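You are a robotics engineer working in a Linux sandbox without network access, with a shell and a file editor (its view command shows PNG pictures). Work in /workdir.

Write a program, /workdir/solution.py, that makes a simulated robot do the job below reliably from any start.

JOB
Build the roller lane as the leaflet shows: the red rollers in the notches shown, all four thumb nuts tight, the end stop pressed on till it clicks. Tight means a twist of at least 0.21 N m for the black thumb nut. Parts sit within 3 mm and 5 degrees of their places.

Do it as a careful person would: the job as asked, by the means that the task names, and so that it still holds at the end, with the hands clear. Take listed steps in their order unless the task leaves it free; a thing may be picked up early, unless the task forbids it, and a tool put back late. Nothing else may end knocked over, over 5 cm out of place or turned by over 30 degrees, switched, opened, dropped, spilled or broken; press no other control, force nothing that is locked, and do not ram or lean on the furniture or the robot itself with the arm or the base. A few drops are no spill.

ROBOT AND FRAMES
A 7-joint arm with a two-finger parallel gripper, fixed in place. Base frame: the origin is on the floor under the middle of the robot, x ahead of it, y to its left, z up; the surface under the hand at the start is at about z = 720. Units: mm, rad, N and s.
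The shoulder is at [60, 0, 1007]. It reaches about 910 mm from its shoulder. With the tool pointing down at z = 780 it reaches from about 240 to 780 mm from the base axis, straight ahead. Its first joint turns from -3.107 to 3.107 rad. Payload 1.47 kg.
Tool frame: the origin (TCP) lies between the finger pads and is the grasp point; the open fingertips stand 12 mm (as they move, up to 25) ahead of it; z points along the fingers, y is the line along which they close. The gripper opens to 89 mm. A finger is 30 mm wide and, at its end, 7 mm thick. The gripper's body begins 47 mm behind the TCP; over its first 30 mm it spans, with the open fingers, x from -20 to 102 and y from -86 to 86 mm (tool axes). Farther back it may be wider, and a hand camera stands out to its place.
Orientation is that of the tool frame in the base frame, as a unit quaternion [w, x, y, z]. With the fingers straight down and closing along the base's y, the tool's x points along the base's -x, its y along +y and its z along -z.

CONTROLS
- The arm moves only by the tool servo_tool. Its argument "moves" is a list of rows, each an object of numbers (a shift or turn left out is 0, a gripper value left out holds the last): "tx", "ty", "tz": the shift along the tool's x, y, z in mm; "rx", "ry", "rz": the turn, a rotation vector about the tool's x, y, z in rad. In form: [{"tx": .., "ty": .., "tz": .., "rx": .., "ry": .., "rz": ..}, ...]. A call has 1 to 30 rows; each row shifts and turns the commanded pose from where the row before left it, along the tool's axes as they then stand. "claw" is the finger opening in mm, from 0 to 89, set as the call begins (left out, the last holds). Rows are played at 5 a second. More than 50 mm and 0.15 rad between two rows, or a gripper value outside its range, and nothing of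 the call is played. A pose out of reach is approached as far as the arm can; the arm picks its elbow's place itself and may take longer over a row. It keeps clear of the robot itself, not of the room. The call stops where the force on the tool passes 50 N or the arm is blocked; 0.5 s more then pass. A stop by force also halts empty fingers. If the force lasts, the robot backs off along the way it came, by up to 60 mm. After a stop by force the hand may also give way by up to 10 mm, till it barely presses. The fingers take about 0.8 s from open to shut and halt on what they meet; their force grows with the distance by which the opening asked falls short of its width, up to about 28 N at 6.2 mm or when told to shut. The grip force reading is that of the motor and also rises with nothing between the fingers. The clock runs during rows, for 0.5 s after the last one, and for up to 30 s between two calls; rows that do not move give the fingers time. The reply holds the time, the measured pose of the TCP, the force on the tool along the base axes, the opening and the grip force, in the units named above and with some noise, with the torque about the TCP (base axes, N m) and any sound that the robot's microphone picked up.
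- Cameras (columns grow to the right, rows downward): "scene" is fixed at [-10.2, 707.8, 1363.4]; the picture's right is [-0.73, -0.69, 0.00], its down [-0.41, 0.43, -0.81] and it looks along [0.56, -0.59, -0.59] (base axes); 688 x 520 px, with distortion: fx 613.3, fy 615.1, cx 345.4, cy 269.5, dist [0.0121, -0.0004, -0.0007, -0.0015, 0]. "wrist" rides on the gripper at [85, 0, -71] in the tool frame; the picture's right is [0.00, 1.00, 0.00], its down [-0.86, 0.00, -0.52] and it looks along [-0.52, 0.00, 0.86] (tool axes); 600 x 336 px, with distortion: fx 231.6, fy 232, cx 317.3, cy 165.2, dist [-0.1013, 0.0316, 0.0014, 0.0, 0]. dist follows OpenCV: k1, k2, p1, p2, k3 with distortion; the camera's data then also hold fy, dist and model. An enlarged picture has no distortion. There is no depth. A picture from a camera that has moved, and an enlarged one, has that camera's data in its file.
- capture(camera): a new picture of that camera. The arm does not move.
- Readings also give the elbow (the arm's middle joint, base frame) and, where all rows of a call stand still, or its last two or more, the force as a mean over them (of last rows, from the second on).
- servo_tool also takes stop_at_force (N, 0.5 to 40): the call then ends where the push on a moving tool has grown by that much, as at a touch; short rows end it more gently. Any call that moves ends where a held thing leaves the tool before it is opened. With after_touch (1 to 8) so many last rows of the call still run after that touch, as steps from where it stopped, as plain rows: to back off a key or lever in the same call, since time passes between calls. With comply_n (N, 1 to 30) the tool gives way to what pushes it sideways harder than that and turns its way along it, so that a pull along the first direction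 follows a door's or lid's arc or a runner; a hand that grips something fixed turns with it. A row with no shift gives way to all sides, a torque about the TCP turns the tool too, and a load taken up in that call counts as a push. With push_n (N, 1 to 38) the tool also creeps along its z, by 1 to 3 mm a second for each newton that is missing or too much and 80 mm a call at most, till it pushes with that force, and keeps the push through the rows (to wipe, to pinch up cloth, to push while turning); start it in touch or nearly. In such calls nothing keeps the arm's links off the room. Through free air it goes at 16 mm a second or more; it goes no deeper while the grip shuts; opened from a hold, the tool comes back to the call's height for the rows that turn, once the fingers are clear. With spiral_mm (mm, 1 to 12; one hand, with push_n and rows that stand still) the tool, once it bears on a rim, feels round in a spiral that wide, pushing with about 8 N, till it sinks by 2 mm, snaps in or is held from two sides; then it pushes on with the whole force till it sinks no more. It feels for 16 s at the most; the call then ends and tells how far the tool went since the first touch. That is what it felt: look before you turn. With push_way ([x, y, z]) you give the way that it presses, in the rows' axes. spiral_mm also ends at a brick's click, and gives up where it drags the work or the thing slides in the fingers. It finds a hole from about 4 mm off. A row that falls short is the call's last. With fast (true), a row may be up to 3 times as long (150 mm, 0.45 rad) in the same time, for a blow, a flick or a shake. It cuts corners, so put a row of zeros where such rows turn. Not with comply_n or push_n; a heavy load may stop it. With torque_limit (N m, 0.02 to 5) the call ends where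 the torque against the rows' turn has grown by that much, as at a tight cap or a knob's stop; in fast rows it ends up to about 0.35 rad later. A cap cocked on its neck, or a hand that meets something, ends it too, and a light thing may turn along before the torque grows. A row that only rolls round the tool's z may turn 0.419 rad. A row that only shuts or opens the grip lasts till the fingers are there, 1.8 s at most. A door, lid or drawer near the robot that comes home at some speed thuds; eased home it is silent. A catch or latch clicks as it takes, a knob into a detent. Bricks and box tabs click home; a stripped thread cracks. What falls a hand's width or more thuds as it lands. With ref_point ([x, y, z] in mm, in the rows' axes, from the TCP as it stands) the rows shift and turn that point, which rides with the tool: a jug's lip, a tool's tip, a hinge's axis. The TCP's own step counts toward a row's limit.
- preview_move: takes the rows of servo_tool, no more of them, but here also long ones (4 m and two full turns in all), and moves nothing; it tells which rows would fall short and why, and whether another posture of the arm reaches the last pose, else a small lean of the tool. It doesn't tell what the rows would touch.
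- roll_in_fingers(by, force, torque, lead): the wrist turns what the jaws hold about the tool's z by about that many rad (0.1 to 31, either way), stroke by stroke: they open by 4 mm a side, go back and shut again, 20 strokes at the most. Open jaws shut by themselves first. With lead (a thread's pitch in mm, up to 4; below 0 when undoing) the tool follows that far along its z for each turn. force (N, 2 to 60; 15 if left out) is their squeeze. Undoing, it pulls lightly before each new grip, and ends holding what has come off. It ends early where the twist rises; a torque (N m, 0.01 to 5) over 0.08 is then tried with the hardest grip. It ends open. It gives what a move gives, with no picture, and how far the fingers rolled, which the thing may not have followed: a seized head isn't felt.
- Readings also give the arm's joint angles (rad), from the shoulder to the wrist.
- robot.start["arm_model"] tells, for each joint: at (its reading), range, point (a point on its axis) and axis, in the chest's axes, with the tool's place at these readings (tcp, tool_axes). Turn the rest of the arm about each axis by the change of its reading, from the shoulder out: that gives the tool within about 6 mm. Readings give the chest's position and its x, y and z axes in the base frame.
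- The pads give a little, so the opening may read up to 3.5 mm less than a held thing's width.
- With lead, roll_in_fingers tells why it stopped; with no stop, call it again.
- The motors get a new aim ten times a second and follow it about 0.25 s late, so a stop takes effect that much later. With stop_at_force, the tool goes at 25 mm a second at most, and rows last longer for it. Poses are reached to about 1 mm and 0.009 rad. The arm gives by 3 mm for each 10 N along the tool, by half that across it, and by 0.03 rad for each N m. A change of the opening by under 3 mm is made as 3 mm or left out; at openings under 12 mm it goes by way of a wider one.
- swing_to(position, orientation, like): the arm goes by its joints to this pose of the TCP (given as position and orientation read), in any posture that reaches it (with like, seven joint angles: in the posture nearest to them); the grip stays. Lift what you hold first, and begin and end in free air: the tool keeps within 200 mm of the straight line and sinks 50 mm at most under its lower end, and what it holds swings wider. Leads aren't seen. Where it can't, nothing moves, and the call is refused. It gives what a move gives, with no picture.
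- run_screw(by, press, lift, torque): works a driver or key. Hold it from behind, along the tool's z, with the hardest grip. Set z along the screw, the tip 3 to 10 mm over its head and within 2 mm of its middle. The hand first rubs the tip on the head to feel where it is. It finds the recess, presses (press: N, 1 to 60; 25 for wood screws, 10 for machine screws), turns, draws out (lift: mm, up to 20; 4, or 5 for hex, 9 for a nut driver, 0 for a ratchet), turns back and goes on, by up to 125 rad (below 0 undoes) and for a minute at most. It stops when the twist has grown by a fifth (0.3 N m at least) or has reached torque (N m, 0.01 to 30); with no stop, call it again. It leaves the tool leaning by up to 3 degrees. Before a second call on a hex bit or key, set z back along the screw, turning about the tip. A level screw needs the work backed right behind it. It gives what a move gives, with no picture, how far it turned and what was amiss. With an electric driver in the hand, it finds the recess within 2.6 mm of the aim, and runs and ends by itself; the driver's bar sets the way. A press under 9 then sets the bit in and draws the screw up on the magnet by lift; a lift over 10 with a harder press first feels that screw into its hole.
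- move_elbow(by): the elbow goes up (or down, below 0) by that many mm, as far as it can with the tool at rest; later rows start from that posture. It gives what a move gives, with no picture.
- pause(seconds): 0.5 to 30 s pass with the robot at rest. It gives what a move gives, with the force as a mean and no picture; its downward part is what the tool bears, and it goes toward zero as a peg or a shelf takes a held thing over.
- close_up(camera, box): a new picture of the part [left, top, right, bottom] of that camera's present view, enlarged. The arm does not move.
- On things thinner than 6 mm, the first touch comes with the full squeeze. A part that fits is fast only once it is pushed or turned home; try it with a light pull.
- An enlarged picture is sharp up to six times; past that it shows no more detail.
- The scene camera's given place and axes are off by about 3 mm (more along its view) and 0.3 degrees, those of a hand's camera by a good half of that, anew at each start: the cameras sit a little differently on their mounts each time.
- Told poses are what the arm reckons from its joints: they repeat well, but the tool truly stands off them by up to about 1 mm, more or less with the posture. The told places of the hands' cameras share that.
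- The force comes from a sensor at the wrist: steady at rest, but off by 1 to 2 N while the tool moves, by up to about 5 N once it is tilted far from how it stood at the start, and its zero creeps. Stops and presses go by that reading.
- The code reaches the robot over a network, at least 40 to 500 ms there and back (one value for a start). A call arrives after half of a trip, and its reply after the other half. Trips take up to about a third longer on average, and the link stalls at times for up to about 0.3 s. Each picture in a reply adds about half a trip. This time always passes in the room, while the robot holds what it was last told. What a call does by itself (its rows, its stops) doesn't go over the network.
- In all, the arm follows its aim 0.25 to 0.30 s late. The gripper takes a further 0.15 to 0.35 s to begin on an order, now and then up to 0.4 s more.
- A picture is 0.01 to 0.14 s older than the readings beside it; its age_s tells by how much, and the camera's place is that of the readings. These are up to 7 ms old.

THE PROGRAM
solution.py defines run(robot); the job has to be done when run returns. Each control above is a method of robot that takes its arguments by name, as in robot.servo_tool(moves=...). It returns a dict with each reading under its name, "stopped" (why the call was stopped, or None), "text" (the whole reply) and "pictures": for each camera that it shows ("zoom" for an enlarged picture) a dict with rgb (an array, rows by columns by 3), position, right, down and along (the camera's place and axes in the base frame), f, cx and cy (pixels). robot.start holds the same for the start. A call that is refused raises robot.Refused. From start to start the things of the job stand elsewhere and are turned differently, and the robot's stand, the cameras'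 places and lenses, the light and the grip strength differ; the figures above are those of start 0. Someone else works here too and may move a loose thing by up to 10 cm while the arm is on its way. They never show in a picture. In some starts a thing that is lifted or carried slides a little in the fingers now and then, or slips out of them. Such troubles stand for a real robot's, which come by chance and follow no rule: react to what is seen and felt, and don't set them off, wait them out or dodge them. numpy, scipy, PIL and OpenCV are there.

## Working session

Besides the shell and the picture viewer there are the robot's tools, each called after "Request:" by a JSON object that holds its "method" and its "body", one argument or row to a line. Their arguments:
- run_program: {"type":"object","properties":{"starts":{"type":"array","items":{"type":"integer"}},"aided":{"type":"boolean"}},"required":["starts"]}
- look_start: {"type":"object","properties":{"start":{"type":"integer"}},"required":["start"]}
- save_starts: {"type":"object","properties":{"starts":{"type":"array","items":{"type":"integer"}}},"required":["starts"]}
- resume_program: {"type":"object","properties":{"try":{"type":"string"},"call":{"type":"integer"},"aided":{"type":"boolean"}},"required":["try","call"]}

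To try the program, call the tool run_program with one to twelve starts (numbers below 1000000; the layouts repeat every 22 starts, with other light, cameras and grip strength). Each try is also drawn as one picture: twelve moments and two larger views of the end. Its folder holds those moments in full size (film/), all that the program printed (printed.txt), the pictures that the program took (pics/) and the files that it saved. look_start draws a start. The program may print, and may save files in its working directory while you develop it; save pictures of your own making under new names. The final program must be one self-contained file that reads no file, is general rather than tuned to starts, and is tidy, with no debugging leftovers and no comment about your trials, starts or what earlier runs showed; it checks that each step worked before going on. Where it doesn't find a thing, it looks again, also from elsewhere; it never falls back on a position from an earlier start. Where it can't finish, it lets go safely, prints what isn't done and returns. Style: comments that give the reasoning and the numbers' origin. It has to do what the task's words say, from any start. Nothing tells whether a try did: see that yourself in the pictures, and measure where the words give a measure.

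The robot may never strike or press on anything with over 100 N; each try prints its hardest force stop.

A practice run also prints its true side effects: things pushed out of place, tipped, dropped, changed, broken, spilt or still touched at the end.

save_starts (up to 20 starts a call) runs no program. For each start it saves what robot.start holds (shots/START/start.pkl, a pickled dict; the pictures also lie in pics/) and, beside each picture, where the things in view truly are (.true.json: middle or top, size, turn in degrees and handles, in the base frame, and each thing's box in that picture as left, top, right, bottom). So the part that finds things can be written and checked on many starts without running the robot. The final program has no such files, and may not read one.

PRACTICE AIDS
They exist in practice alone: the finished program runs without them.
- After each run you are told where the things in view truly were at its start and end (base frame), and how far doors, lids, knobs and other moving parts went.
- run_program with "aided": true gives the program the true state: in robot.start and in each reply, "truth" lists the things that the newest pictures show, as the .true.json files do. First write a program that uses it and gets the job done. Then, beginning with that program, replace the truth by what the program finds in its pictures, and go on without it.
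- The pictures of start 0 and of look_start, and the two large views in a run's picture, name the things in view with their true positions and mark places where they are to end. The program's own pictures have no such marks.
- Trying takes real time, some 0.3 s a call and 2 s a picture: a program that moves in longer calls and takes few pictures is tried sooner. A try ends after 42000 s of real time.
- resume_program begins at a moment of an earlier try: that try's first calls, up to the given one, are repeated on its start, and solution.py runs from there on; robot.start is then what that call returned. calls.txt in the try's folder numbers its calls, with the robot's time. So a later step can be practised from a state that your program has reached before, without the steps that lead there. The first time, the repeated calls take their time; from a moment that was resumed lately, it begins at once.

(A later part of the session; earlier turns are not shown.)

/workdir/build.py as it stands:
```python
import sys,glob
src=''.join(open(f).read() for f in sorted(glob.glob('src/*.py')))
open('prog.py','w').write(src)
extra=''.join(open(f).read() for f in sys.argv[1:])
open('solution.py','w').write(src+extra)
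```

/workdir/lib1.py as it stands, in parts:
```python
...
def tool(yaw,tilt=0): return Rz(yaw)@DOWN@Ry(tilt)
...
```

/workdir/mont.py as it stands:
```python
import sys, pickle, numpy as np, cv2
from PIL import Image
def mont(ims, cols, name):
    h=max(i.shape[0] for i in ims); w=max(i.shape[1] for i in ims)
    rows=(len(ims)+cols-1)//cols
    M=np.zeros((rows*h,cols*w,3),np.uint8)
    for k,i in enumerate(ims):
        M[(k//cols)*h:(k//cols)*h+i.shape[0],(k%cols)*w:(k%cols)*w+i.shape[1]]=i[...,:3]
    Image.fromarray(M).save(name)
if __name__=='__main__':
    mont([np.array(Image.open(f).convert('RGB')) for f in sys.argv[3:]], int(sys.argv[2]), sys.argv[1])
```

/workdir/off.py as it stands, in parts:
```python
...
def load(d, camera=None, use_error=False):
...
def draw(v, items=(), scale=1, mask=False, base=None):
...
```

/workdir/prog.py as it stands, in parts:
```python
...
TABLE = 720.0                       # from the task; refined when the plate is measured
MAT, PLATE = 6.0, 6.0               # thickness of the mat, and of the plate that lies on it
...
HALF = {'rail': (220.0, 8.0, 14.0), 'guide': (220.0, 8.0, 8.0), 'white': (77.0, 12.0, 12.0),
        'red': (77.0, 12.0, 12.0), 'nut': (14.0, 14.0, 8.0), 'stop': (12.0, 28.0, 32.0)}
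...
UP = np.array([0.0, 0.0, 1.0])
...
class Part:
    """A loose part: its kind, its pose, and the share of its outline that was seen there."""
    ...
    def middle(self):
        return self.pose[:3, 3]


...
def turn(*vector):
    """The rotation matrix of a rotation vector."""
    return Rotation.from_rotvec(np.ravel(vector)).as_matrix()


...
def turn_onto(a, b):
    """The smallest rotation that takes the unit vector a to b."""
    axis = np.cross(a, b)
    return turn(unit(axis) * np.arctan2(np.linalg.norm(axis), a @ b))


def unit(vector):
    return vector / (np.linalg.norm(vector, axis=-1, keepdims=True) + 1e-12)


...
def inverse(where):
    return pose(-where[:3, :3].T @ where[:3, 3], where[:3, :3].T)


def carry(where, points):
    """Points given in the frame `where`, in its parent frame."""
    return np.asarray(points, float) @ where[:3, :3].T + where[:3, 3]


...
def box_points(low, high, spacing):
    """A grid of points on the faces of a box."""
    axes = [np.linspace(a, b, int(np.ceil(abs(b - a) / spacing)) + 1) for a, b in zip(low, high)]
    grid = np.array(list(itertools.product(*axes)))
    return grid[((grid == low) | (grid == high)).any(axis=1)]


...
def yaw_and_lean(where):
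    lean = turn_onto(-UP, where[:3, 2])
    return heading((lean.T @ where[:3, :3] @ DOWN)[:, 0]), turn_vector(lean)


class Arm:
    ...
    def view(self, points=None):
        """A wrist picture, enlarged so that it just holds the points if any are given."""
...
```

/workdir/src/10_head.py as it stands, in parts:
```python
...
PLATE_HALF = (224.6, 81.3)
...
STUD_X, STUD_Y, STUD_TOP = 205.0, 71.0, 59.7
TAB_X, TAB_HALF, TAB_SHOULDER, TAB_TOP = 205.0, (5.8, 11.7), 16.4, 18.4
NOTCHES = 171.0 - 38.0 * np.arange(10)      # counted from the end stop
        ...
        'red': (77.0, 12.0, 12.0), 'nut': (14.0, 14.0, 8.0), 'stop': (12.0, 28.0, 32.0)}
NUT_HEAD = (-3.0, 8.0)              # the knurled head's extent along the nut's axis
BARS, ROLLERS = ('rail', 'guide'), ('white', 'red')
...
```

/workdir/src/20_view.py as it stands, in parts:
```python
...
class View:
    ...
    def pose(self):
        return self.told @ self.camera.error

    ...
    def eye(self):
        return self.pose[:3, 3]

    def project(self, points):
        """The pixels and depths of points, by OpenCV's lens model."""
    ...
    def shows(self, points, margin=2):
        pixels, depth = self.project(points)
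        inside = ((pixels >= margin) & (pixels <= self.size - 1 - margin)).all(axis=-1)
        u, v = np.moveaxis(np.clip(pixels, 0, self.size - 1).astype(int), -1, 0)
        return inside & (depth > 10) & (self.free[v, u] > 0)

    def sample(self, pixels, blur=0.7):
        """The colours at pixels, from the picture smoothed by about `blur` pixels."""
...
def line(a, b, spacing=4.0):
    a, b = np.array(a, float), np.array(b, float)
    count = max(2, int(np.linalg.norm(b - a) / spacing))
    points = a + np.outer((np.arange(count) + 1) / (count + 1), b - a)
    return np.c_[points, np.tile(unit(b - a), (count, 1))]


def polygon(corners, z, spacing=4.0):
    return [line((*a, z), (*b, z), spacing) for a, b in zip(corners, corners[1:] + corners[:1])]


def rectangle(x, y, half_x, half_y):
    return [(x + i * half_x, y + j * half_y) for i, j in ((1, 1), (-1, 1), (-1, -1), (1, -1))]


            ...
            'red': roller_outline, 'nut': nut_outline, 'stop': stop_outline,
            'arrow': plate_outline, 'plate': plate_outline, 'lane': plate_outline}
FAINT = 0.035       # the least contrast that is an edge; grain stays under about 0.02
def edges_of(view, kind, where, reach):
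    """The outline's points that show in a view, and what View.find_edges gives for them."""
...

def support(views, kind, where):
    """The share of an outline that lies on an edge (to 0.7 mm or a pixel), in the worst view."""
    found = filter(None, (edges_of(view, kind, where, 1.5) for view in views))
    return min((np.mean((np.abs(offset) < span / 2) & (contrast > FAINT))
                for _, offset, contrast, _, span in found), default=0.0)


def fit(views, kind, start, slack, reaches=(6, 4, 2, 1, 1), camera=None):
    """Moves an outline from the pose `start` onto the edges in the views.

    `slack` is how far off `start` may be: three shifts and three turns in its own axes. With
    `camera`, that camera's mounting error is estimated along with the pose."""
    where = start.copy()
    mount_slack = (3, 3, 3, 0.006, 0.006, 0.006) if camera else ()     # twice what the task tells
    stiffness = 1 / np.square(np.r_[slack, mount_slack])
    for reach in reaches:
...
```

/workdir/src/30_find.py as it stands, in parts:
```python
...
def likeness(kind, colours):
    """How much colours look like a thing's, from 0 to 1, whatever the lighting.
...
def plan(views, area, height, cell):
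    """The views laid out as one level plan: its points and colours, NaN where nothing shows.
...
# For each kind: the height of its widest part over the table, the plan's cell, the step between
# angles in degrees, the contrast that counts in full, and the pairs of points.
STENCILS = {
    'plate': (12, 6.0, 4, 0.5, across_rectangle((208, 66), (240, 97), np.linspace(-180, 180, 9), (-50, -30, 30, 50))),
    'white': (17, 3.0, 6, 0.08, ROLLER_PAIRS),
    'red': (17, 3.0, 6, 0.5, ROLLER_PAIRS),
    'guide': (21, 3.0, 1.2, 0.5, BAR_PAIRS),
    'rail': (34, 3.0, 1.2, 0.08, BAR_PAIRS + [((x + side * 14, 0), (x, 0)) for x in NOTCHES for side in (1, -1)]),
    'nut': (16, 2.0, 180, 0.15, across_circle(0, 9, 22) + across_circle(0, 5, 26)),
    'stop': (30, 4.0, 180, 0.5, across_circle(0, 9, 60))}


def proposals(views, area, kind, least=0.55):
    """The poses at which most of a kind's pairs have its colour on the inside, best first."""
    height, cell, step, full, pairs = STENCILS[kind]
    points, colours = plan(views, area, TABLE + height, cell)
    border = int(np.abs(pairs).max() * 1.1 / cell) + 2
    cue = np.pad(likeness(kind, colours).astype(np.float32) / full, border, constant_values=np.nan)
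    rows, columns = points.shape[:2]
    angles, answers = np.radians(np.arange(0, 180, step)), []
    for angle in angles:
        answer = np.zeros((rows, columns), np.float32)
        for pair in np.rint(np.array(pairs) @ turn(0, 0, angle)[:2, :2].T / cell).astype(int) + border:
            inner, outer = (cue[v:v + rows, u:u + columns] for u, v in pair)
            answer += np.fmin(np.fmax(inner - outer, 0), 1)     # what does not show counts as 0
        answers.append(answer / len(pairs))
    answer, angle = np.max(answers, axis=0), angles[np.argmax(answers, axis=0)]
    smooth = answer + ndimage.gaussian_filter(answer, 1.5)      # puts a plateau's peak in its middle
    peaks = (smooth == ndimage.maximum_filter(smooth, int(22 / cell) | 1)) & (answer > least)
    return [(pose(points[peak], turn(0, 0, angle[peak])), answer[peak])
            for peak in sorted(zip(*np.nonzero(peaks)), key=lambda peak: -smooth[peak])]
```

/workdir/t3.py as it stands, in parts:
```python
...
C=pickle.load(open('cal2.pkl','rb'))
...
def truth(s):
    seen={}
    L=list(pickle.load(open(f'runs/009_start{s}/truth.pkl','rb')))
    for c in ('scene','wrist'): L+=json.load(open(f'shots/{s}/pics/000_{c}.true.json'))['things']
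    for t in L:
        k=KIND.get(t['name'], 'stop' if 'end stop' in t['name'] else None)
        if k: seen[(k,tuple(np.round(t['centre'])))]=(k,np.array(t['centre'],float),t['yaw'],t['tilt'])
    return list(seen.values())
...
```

View /workdir/v/a.png

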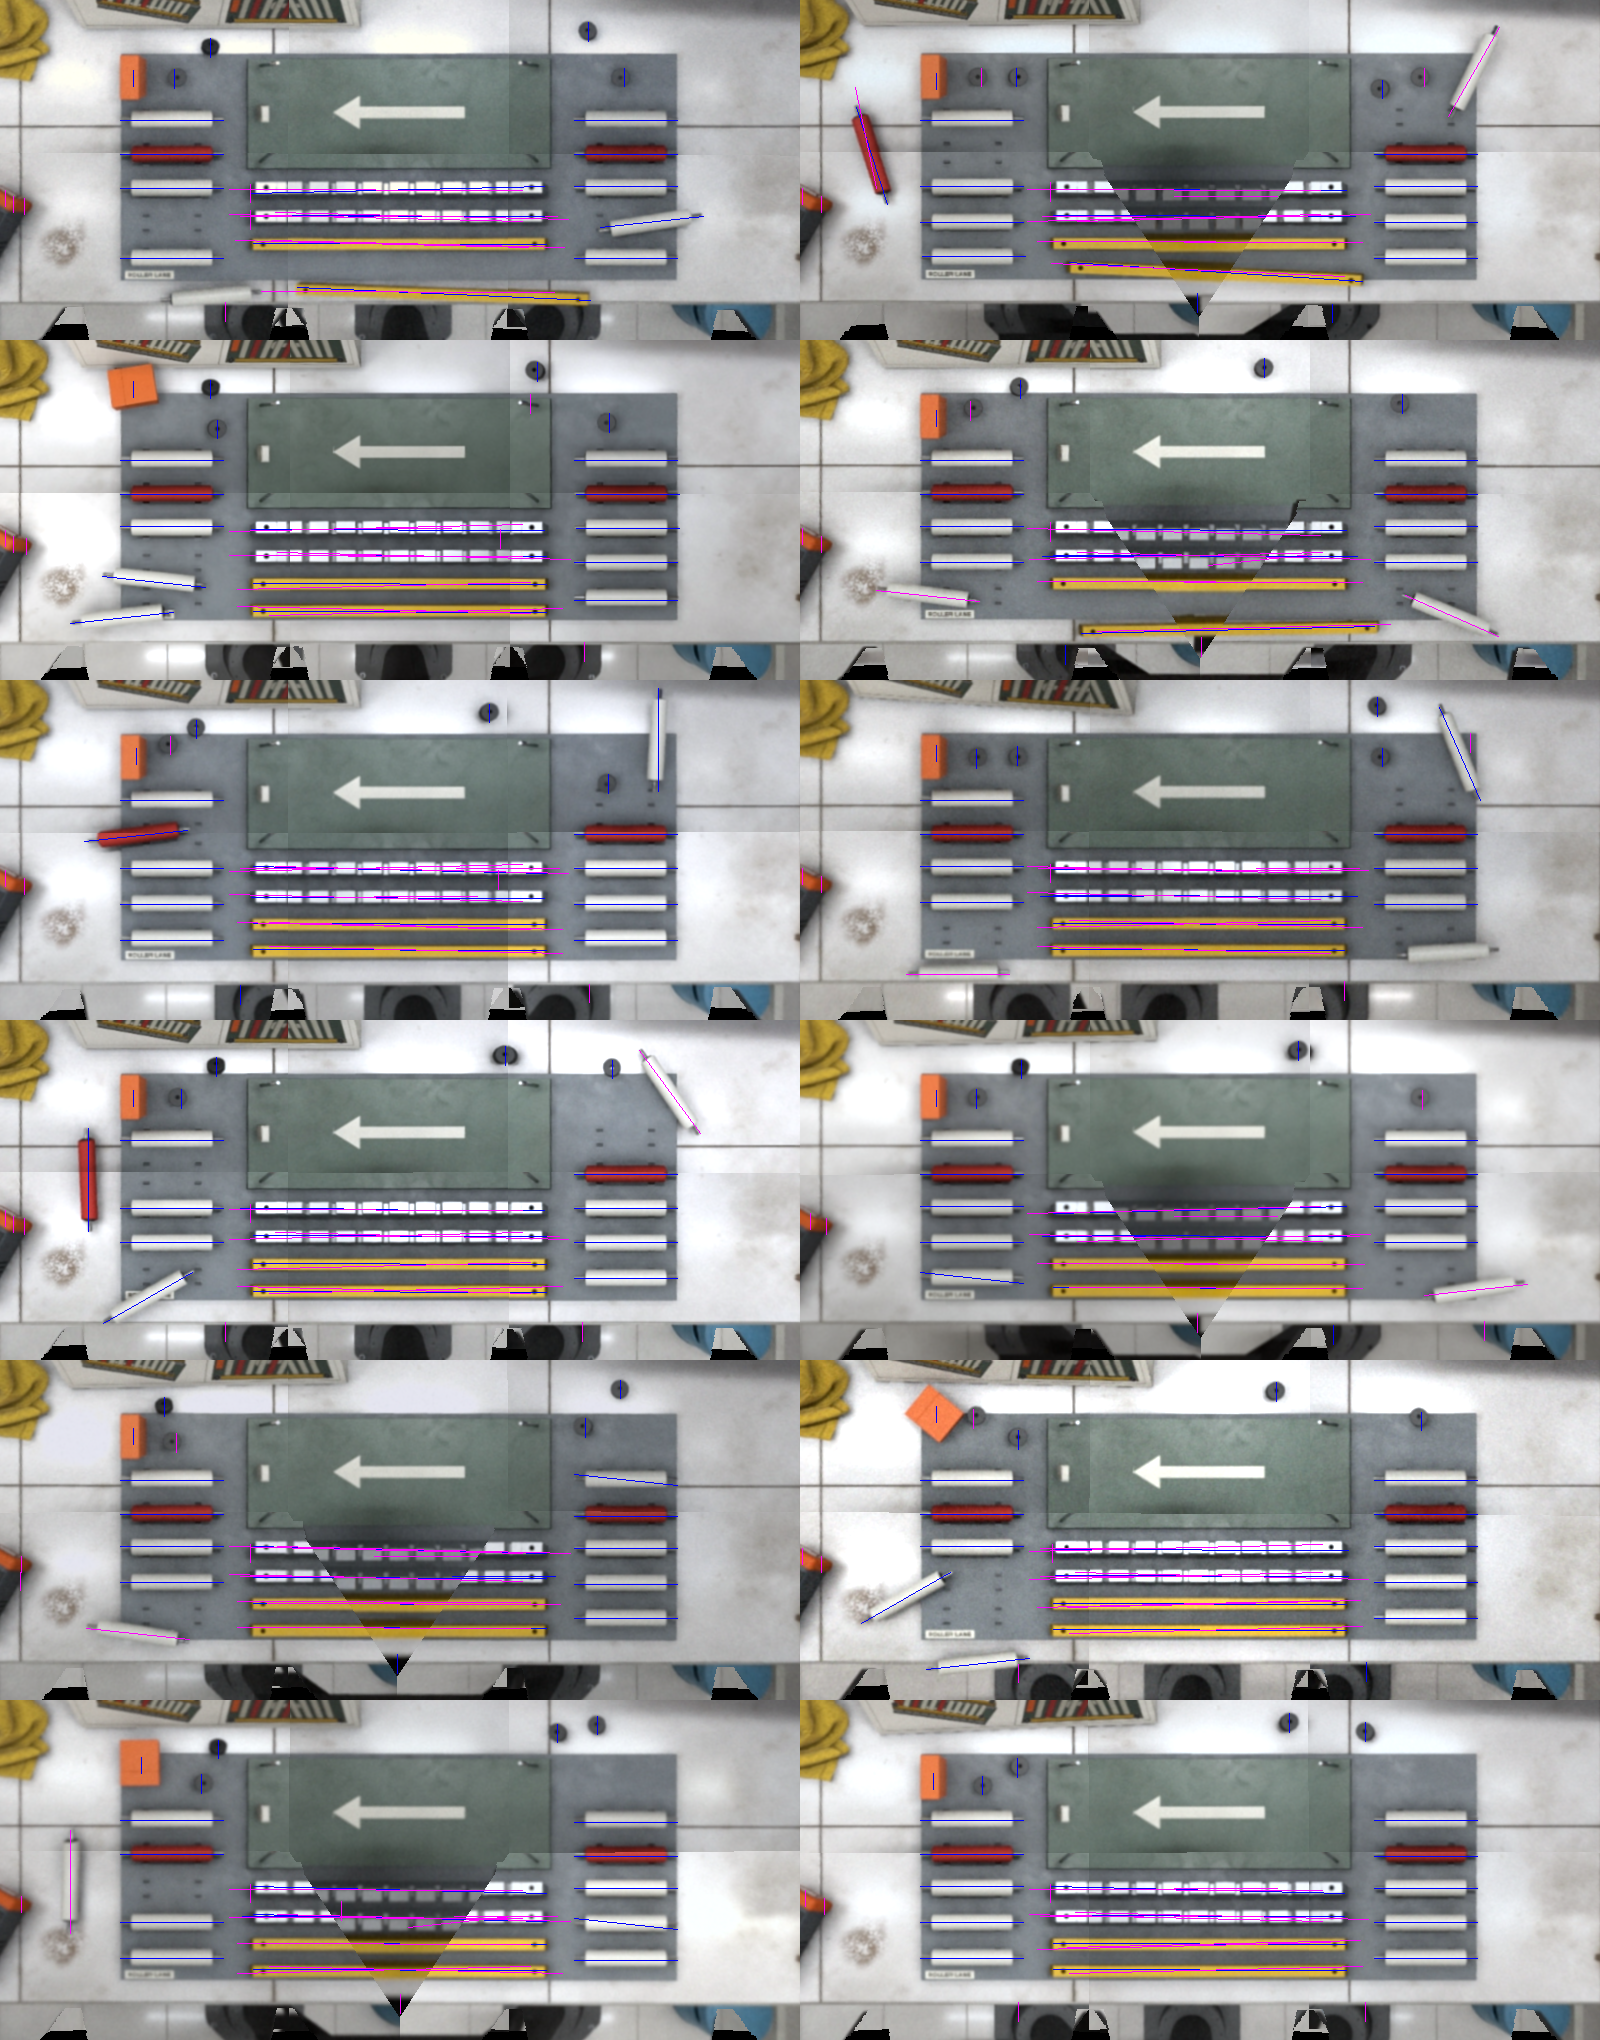

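```bash
cd /workdir && python3 - <<'EOF'
p='src/30_find.py'; s=open(p).read()
s=s.replace("""            answer += np.fmin(np.fmax(inner - outer, 0), 1)     # what does not show counts as 0
""","""            contrast = np.fmax(inner - outer, 0)        # what does not show counts as 0
            answer += contrast / (contrast + 1)
""")
s=s.replace("least=0.55","least=0.45").replace("the contrast that counts in full","the contrast that is half a vote")
s=s.replace("(12, 6.0, 4, 0.5,","(12, 6.0, 4, 0.2,").replace("(17, 3.0, 6, 0.08,","(17, 3.0, 6, 0.025,").replace("(17, 3.0, 6, 0.5,","(17, 3.0, 6, 0.2,")
s=s.replace("(21, 3.0, 1.2, 0.5,","(21, 3.0, 1.2, 0.2,").replace("(34, 3.0, 1.2, 0.08,","(34, 3.0, 1.2, 0.04,").replace("(16, 2.0, 180, 0.15,","(16, 2.0, 180, 0.06,").replace("(30, 4.0, 180, 0.5,","(30, 4.0, 180, 0.2,")
s=s.replace("height, cell, step, full, pairs","height, cell, step, half_vote, pairs").replace("/ full, border","/ half_vote, border")
s=s.replace("""    smooth = answer + ndimage.gaussian_filter(answer, 1.5)      # puts a plateau's peak in its middle
""","""    smooth = answer + ndimage.gaussian_filter(answer, 1.0)      # puts a plateau's peak in its middle
""")
s=s.replace("""    return [(pose(points[peak], turn(0, 0, angle[peak])), answer[peak])
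""","""    return [pose(points[peak], turn(0, 0, angle[peak]))
""")
s+='''

def find_plate(view):
    """The bare plate: a green rectangle of the right size. The arrow tells its direction."""
    fits = [fit([view], 'arrow', place @ pose(rotation=turn(0, 0, flip)),
                (20, 20, 2, 0.002, 0.002, 0.05), (8, 6, 4, 3, 2))
            for place in proposals([view], ((150, 950), (-650, 650)), 'plate')[:3] for flip in (0, np.pi)]
    return max(fits, key=lambda part: part.quality, default=None)


def colour_share(views, part):
    """How much of a part's body has its colour."""
    half = np.array(HALF[part.kind], float)
    extent = {'nut': (7, 7, 0), 'stop': half / 2}.get(part.kind, (0.6 * half[0], 0, 0))
    points = box_points(-np.array(extent), np.array(extent), 14)
    points = carry(part.pose, points + UP * {'nut': 4, 'rail': 14, 'guide': 8}.get(part.kind, 0))
    colours = np.vstack([view.colours(points) for view in views])
    least = {'nut': 0.2, 'rail': 0.25}.get(part.kind, 0.45)
    return np.mean(likeness(part.kind, colours) > least) if len(colours) else 0.0


def ways_to_lie(kind, place):
    """The poses from which to fit a part that is proposed at a place."""
    x, y = place[:2, 3]
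    if kind == 'stop':      # on its foot, its broad face or its narrow side
        return [pose((x, y, TABLE + MAT + HALF[kind][up]), turn(0, 0, yaw) @ turn_onto(np.eye(3)[up], UP))
                for up in range(3) for yaw in np.radians(np.arange(0, 180, 22.5))]
    return [pose((x, y, TABLE + MAT - 1 + HALF[kind][2]), place[:3, :3])]


# How far a proposal may be off: three shifts and three turns in the part's axes.
LOOSE = {'rail': (8, 5, 3, 0.02, 0.01, 0.03), 'guide': (8, 5, 3, 0.02, 0.01, 0.03),
         'white': (8, 5, 3, 1e-4, 0.12, 0.1), 'red': (8, 5, 3, 1e-4, 0.12, 0.1),
         'nut': (5, 5, 3, 0.5, 0.5, 1e-4), 'stop': (12, 12, 12, 0.3, 0.3, 0.3)}
KIT = {'rail': 2, 'guide': 2, 'red': 2, 'stop': 1, 'white': 8, 'nut': 4}


def depth_in(part, points):
    """How far points lie inside a part's box; below 0 outside it."""
    return (np.array(HALF[part.kind]) - np.abs(carry(inverse(part.pose), points))).min(axis=-1)


def find_parts(views, area, kinds, known=()):
    """The parts of these kinds in an area, but for those that are known already."""
    found = []
    for kind in kinds:
        for place in proposals(views, area, kind)[:3 * KIT[kind] + 12]:
            if any(depth_in(other, place[:3, 3]) > -8 for other in [*known, *found]):
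                continue
            near = sorted((view for view in views if view.shows(place[None, :3, 3], 8)[0]),
                          key=lambda view: -unit(view.eye - place[:3, 3])[2])[:3]
            starts = ways_to_lie(kind, place)
            if not near or colour_share(near[:1], Part(kind, starts[0])) < 0.6:
                continue
            part = max((fit(near, kind, start, LOOSE[kind], (9, 6, 4, 3, 2)) for start in starts),
                       key=lambda part: part.quality)
            part.colour = colour_share(near, part); part.n = len(near)
            if part.quality > 0.45 and part.colour > 0.6:
                found.append(part)
    return found
'''
open(p,'w').write(s)
p='src/20_view.py'; s=open(p).read()
a=s.index('def support('); b=s.index('def fit(')
s=s[:a]+'''def support(views, kind, where):
    """The share of an outline that lies on an edge of the views, to 0.7 mm or a pixel."""
    found = filter(None, (edges_of(view, kind, where, 1.5) for view in views))
    hits = [(np.abs(offset) < span / 2) & (contrast > FAINT) for _, offset, contrast, _, span in found]
    return float(np.concatenate(hits).mean()) if hits else 0.0


'''+s[b:]
open(p,'w').write(s)
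EOF
python3 build.py && cat > t4.py <<'EOF'
from off import *
from t3 import truth,C
import time
from multiprocessing import Pool
cv2.setNumThreads(1)
def one(s):
    V,cam=load(f'runs/009_start{s}'); p=find_plate(V[0]); cam.error=C[s][1]
    S=[v for v in V[1:7] if v.tool[2,3]>900 and 'dist' in v.entry['pic'] and abs(yaw_and_lean(v.tool)[1][1]+.35)<.1]
    c=C[s][0][:3,3]; area=((c[0]-340,c[0]+170),(c[1]-600,c[1]+600))
    pts,col=plan(S,area,738,1.5); im=np.nan_to_num(col).clip(0,255).astype(np.uint8).transpose(1,0,2)[::-1,::-1].copy()
    t=time.time(); F=find_parts(S,area,KIT); out='%d %.1fs plate %s %.2f\n'%(s,time.time()-t,p.middle-c,p.quality)
    T=truth(s)
    for k in KIT:
        P=sorted([p for p in F if p.kind==k],key=lambda p:-p.quality); n=KIT[k]
        err=[min([np.linalg.norm(p.middle-c_) for p in P[:n]]+[999]) for k_,c_,_,_ in T if k_==k]
        out+='  %s %s e%.0f;'%(k,' '.join(('|' if i==n else '')+'%.2f'%p.quality for i,p in enumerate(P)),max(err+[0]))
        for i,p in enumerate(P):
            e=carry(p.pose,[(-HALF[k][0],0,0),(HALF[k][0],0,0)]); uv=[(int((area[1][1]-y)/1.5),int((area[0][1]-x)/1.5)) for x,y,_ in e]
            cv2.line(im,*uv,(0,0,255) if i<n else (255,0,255),1+(i>=n))
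    return out,im
with Pool(6) as P: R=P.map(one,range(12))
for o,_ in R: print(o)
mont([i for _,i in R],2,'v/a.png')
EOF
nproc; OMP_NUM_THREADS=1 python3 t4.py
```

```text
2
0 10.9s plate [ 2.84 -0.2   0.4 ] 1.00
  rail 0.99 0.98 e1;  guide 1.00 0.95 e2;  red 0.80 0.77 e1;  stop 0.95 e0;  white 0.83 0.81 0.74 0.73 0.73 0.68 0.65 0.58 e3;  nut 0.90 0.88 0.87 0.73 |0.47 0.47 e2;
1 9.9s plate [-1.78 -0.54  0.11] 1.00
  rail 1.00 0.99 e1;  guide 1.00 0.98 e1;  red 0.86 0.76 e2;  stop 0.96 e0;  white 0.81 0.72 0.71 0.62 0.61 0.61 0.61 0.60 e3;  nut 0.94 0.88 0.86 0.80 |0.46 e2;
2 10.9s plate [ 0.24  1.88 -0.26] 1.00
  rail 0.99 0.98 e2;  guide 0.99 0.98 e2;  red 0.86 0.80 e2;  stop 0.92 e0;  white 0.77 0.77 0.77 0.77 0.76 0.74 0.74 0.61 |0.45 e6;  nut 0.93 0.93 0.89 0.65 |0.51 e3;
3 10.3s plate [1.37 0.22 0.41] 0.97
  rail 1.00 0.99 e1;  guide 1.00 0.98 e1;  red 0.82 0.78 e2;  stop 0.99 e0;  white 0.85 0.80 0.69 0.66 0.66 0.63 0.60 0.58 |0.58 e3;  nut 0.95 0.95 0.88 0.87 |0.49 0.46 0.45 e2;
4 11.3s plate [-0.53 -2.88 -0.14] 1.00
  rail 0.99 0.98 e1;  guide 1.00 1.00 e1;  red 0.77 0.75 e1;  stop 0.96 e0;  white 0.82 0.75 0.74 0.74 0.72 0.71 0.69 0.67 |0.49 e3;  nut 0.95 0.94 0.87 0.81 e2;
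5 11.2s plate [-2.24  0.21  1.06] 0.97
  rail 0.97 0.97 e1;  guide 1.00 1.00 e2;  red 0.78 0.72 e1;  stop 0.95 e0;  white 0.74 0.74 0.72 0.72 0.72 0.69 0.54 0.46 e4;  nut 0.94 0.93 0.88 0.86 e2;
6 10.1s plate [ 0.95 -0.91  0.37] 1.00
  rail 1.00 0.99 e1;  guide 1.00 1.00 e1;  red 0.86 0.73 e1;  stop 0.51 e0;  white 0.80 0.78 0.76 0.74 0.74 0.72 0.72 0.59 |0.51 e2;  nut 0.94 0.89 0.79 0.70 e2;
7 9.5s plate [2.14 0.85 0.73] 1.00
  rail 0.98 0.97 e1;  guide 1.00 1.00 e1;  red 0.77 0.76 e1;  stop 0.97 e0;  white 0.83 0.82 0.62 0.62 0.61 0.60 0.56 0.50 e4;  nut 0.87 0.86 0.86 0.58 e1;
8 9.2s plate [-1.09 -1.94  0.43] 1.00
  rail 0.99 0.98 e1;  guide 1.00 1.00 e1;  red 0.78 0.75 e1;  stop 0.96 e0;  white 0.84 0.84 0.77 0.68 0.66 0.64 0.63 0.62 e3;  nut 0.90 0.88 0.81 0.62 e3;
9 9.4s plate [2.26 1.67 0.54] 1.00
  rail 0.99 0.96 e1;  guide 1.00 1.00 e1;  red 0.76 0.69 e2;  stop 0.51 e0;  white 0.87 0.75 0.74 0.67 0.67 0.63 0.62 0.61 e4;  nut 0.86 0.84 0.83 0.80 |0.49 0.45 0.45 e2;
10 9.0s plate [-1.87  2.16 -0.67] 1.00
  rail 0.99 0.98 e1;  guide 1.00 1.00 e1;  red 0.77 0.76 e1;  stop 0.85 e0;  white 0.85 0.81 0.63 0.63 0.62 0.62 0.60 0.50 e5;  nut 0.91 0.89 0.79 0.58 e3;
11 8.9s plate [2.01 0.37 1.05] 1.00
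  rail 0.99 0.97 e1;  guide 1.00 0.99 e2;  red 0.68 0.66 e2;  stop 0.97 e0;  white 0.83 0.82 0.72 0.72 0.69 0.66 0.66 0.63 e3;  nut 0.91 0.89 0.88 0.71 |0.51 e3;
```

```bash
cd /workdir && cat > t5.py <<'EOF'
from off import *
from t3 import truth,C
def crop(v,p,r=60,sc=5):
    u=v.project(p.middle)[0]; im=draw(v,[(p.kind,p.pose)],sc)
    x,y=(np.clip(u,r,v.size-r)*sc).astype(int); return cv2.resize(im[y-r*sc:y+r*sc,x-r*sc:x+r*sc],(400,400),interpolation=cv2.INTER_AREA)
ims=[]
for s,k in ((6,'stop'),(9,'stop'),(10,'stop'),(5,'white'),(7,'white')):
    V,cam=load(f'runs/009_start{s}'); cam.error=C[s][1]
    S=[v for v in V[1:7] if v.tool[2,3]>900 and 'dist' in v.entry['pic'] and abs(yaw_and_lean(v.tool)[1][1]+.35)<.1]
    c=C[s][0][:3,3]; area=((c[0]-340,c[0]+170),(c[1]-600,c[1]+600))
    F=sorted(find_parts(S,area,['rail',k]),key=lambda p:p.quality); F=[p for p in F if p.kind==k]
    for p in F[:2 if k=='white' else 1]:
        near=sorted((v for v in S if v.shows(p.middle[None],8)[0]),key=lambda v:-unit(v.eye-p.middle)[2])[:3]
        print(s,k,p.middle,p.pose[2,:3],p.quality,[round(support([v],k,p.pose),2) for v in near])
        ims+=[crop(v,p,45) for v in near]
mont(ims,4,'v/a.png')
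EOF
python3 t5.py
```

```text
6 stop [618.12 412.31 759.34] [-0.01 -0.03  1.  ] 0.5125 [0.5, 0.53]
9 stop [716.02 371.15 738.56] [ 1.   -0.03 -0.01] 0.5104166666666666 [0.45, 0.56]
10 stop [598.74 407.4  737.58] [1. 0. 0.] 0.8465909090909091 [0.82, 0.88]
5 white [350.62 232.7  734.33] [0.03 0.   1.  ] 0.456 [0.61, 0.32, 0.45]
5 white [ 384.04 -504.14  738.32] [ 0.03 -0.    1.  ] 0.5361111111111111 [0.61, 0.43, 0.57]
7 white [ 289.27 -492.13  734.71] [-0.01  0.    1.  ] 0.5029239766081871 [0.49, 0.46, 0.58]
7 white [ 411.7  -418.6   738.47] [-0.01  0.    1.  ] 0.5647382920110193 [0.62, 0.53, 0.54]
```

View /workdir/v/a.png

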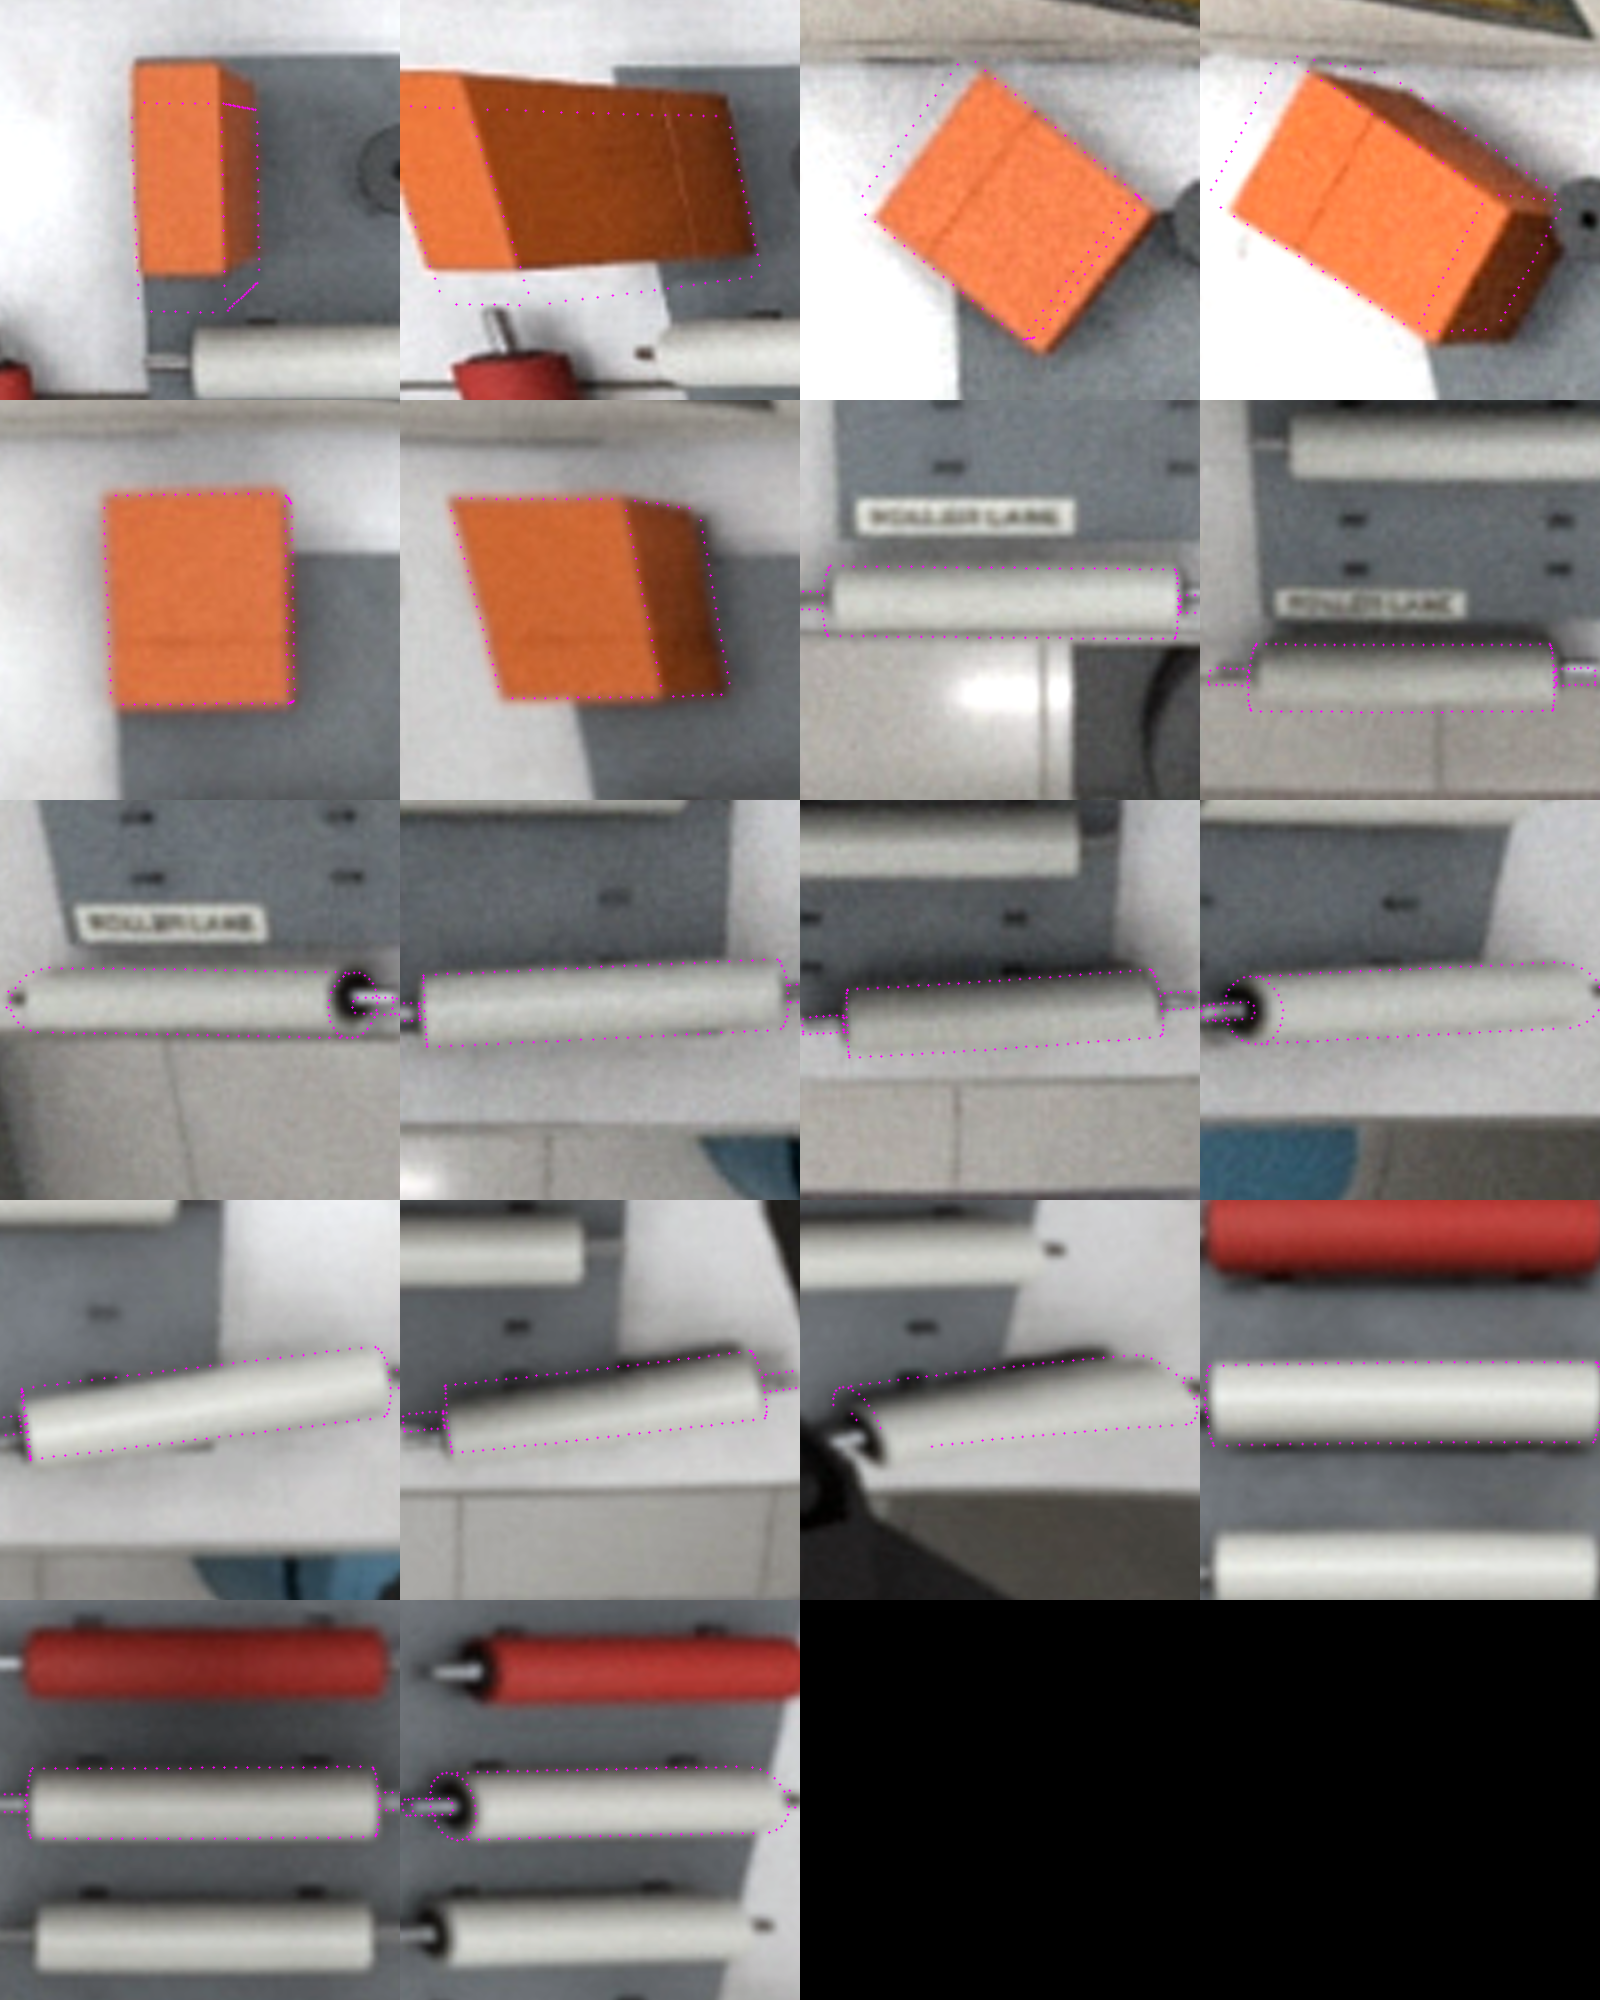

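```bash
cd /workdir && cat > src/35_leaflet.py <<'EOF'


# ---------------------------------------------------------------------------------------------
# The leaflet
# ---------------------------------------------------------------------------------------------
def read_panel(view):
    """Reads the drawing "from above": gives the red rollers' notches and the drawing's pose.

    The drawing is a dark quadrilateral on white paper with the lane's own proportions, so the
    lane's coordinates are mapped onto it and the colours are read there. None if none fits."""
    shade = cv2.GaussianBlur(view.image.min(axis=2), (0, 0), 0.7)
    paper = ndimage.grey_closing(shade, size=int(view.focal[0] / 8))
    outlines = cv2.findContours((shade < 0.62 * paper).astype(np.uint8), cv2.RETR_EXTERNAL,
                                cv2.CHAIN_APPROX_NONE)[0]
    for outline in sorted(outlines, key=cv2.contourArea, reverse=True)[:12]:
        rays = view.rays(outline[:, 0]) @ view.pose[:3, :3]
        straight = (rays[:, :2] / rays[:, 2:] * 1000).astype(np.float32)    # free of distortion
        hull = cv2.convexHull(straight)
        corners = cv2.approxPolyDP(hull, 0.03 * cv2.arcLength(hull, True), True)[::-1, 0]
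        if len(corners) != 4 or len(outline) < 150:
            continue
        for first in range(4):
            quad = np.roll(corners, first, axis=0)
            mapping = cv2.getPerspectiveTransform(np.float32(rectangle(0, 0, *PLATE_HALF)), quad)

            def colours(xs, ys):
                spots = np.array([[(x, y, 1) for y in ys] for x in xs]) @ mapping.T
                spots = spots / spots[..., 2:] * (1, 1, 1000)
                return view.sample(view.project(carry(view.pose, spots))[0]).mean(axis=1)

            rollers, gaps = colours(NOTCHES, (-40, 40)), colours(NOTCHES[1:] + 19, (-40, 40))
            red = likeness('red', rollers) > 0.3
            white = rollers[:, 1] > 1.25 * np.median(gaps[:, 1])
            stop, no_stop = likeness('stop', colours((TAB_X, -TAB_X), (-10, 10)))
            guides = likeness('guide', np.vstack([colours(NOTCHES, (y,)) for y in (STUD_Y, -STUD_Y)]))
            if red.sum() == KIT['red'] and (red != white).all() and stop > no_stop + 0.3 and guides.mean() > 0.3:
                drawn = np.c_[rectangle(0, 0, *PANEL_HALF), np.zeros(4)]
                _, turned, shift = cv2.solvePnP(drawn, quad / np.float64(1000), np.eye(3), None,
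                                                flags=cv2.SOLVEPNP_IPPE)
                return tuple(np.nonzero(red)[0]), view.pose @ pose(shift[:, 0], turn(turned))
    return None
EOF
python3 - <<'EOF'
p='/workdir/src/10_head.py'; s=open(p).read()
s=s.replace("NUT_HEAD = ","PANEL_HALF = (92.5, 33.5)           # the plate as the leaflet draws it from above\nNUT_HEAD = ",1)
open(p,'w').write(s)
p='/workdir/src/20_view.py'; s=open(p).read()
s=s.replace("'arrow': plate_outline,","'panel': lambda kind, eye: np.vstack(polygon(rectangle(0, 0, *PANEL_HALF), 0)),\n            'arrow': plate_outline,")
open(p,'w').write(s)
EOF
python3 build.py && cat > t6.py <<'EOF'
from off import *
from t3 import truth,C
for s in range(12):
    V,cam=load(f'runs/009_start{s}'); cam.error=C[s][1]
    R=[(i,read_panel(v)) for i,v in enumerate(V[:9])]; R=[(i,r) for i,r in R if r]
    print(s,[(i,tuple(map(int,r[0]))) for i,r in R],end=' ')
    if R:
        w=R[-1][1][1]; print(carry(inverse(C[s][0]),w[:3,3]),w[:3,2],end=' ')
        f=fit([V[i] for i,_ in R],'panel',w,(5,5,10,.1,.05,.05),(3,2,1,1)); print(carry(inverse(C[s][0]),f.middle),f.pose[:3,2],round(f.quality,2))
st=pickle.load(open('shots/0/start.pkl','rb')); print(st['arm_model'])
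EOF
python3 t6.py
```

```text
0 [(3, (1, 4)), (8, (1, 4))] [ 169.81 -153.96   25.39] [-0.86 -0.06  0.51] [ 169.44 -152.78   28.61] [-0.86 -0.02  0.52] 0.89
1 [(0, (1, 4)), (2, (1, 4)), (3, (1, 4))] [ 198.48 -160.61   24.73] [-0.87 -0.03  0.49] [ 199.05 -160.43   25.63] [-0.85  0.    0.52] 0.91
2 [(2, (1, 4)), (3, (1, 4))] [ 165.24 -155.85   24.79] [-0.87 -0.    0.49] [ 165.49 -155.75   24.16] [-0.85  0.01  0.53] 0.95
3 [(0, (1, 4)), (2, (1, 4)), (3, (1, 4)), (7, (1, 4))] [ 169.42 -154.97   24.56] [-0.85 -0.06  0.53] [ 169.05 -155.45   24.78] [-0.85 -0.06  0.53] 0.84
4 [(2, (1, 4)), (3, (1, 4)), (7, (1, 4))] [ 169.   -156.46   20.85] [-0.87 -0.04  0.5 ] [ 168.6  -152.54   30.52] [-0.86 -0.02  0.51] 0.94
5 [(3, (1, 4)), (7, (1, 4))] [ 211.22 -151.32   23.49] [-0.87  0.1   0.48] [ 208.47 -150.81   26.42] [-0.85  0.07  0.52] 0.87
6 [(2, (1, 4)), (3, (1, 4)), (7, (1, 4))] [ 169.41 -154.76   26.4 ] [-0.87 -0.    0.49] [ 168.89 -152.73   30.67] [-0.86 -0.02  0.51] 0.96
7 [(0, (1, 4)), (2, (1, 4)), (3, (1, 4)), (7, (1, 4))] [ 174.32 -166.01   24.54] [-0.85 -0.08  0.52] [ 174.56 -163.71   29.63] [-0.86 -0.03  0.51] 0.89
8 [(3, (1, 4)), (6, (1, 4)), (7, (1, 4))] [ 191.25 -160.96   23.73] [-0.85 -0.07  0.52] [ 190.96 -158.93   28.92] [-0.86 -0.03  0.51] 0.92
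9 [(2, (1, 4)), (3, (1, 4)), (7, (1, 4)), (8, (1, 4))] [ 182.38 -158.89   25.94] [-0.86  0.08  0.51] [ 182.11 -157.57   29.41] [-0.86  0.03  0.51] 0.9
10 [(2, (1, 4)), (3, (1, 4))] [ 163.9  -155.52   22.43] [-0.88 -0.02  0.48] [ 165.65 -155.09   23.64] [-0.85  0.01  0.52] 0.95
11 [(2, (1, 4)), (3, (1, 4)), (8, (1, 4))] [ 174.74 -159.05   24.43] [-0.85 -0.11  0.52] [ 174.97 -156.87   29.78] [-0.86 -0.05  0.51] 0.94
{'at': [1.21649, -0.73531, -0.673, 2.22303, -0.43214, 1.53554, -2.44381], 'range': [[-3.05433, 3.05433], [-2.02458, 2.05949], [-3.05433, 3.05433], [-0.05236, 3.15905], [-3.05433, 3.05433], [-1.65806, 3.10669], [-3.05433, 3.05433]], 'point': [[60.0, 0.0, 0.0], [60.0, 0.0, 0.0], [-8.2, -184.3, 217.3], [33.1, -167.1, 244.8], [318.0, 29.5, 303.8], [318.0, 29.5, 303.8], [376.4, 78.4, 207.0]], 'axis': [[0.0, 0.0, 1.0], [-0.9379, 0.347, 0.0], [-0.2328, -0.6291, 0.7417], [-0.5729, 0.7049, 0.4182], [0.7659, 0.6421, -0.0333], [-0.6425, 0.7663, -0.0005], [0.0019, 0.0009, -1.0]], 'slides': [False, False, False, False, False, False, False], 'tcp': [376.7, 78.5, 57.2], 'tool_axes': [[-1.0, 0.0, -0.0019], [0.0, 1.0, 0.0009], [0.0019, 0.0009, -1.0]]}
```

```bash
cd /workdir && cat > t7.py <<'EOF'
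from off import *
ims=[]
for s in range(12):
    V,cam=load(f'runs/009_start{s}')
    v=[v for v in V if 'dist' not in v.entry['pic']][0]
    shade = cv2.GaussianBlur(v.image.min(axis=2), (0, 0), 0.7)
    paper = ndimage.grey_closing(shade, size=int(v.focal[0] / 8))
    im=draw(v)
    cv2.drawContours(im,cv2.findContours((shade < 0.62 * paper).astype(np.uint8), cv2.RETR_EXTERNAL, cv2.CHAIN_APPROX_NONE)[0],-1,(0,255,255),1)
    ims.append(im)
mont(ims,3,'v/a.png')
EOF
python3 t7.py
```

```text
(no output)
```

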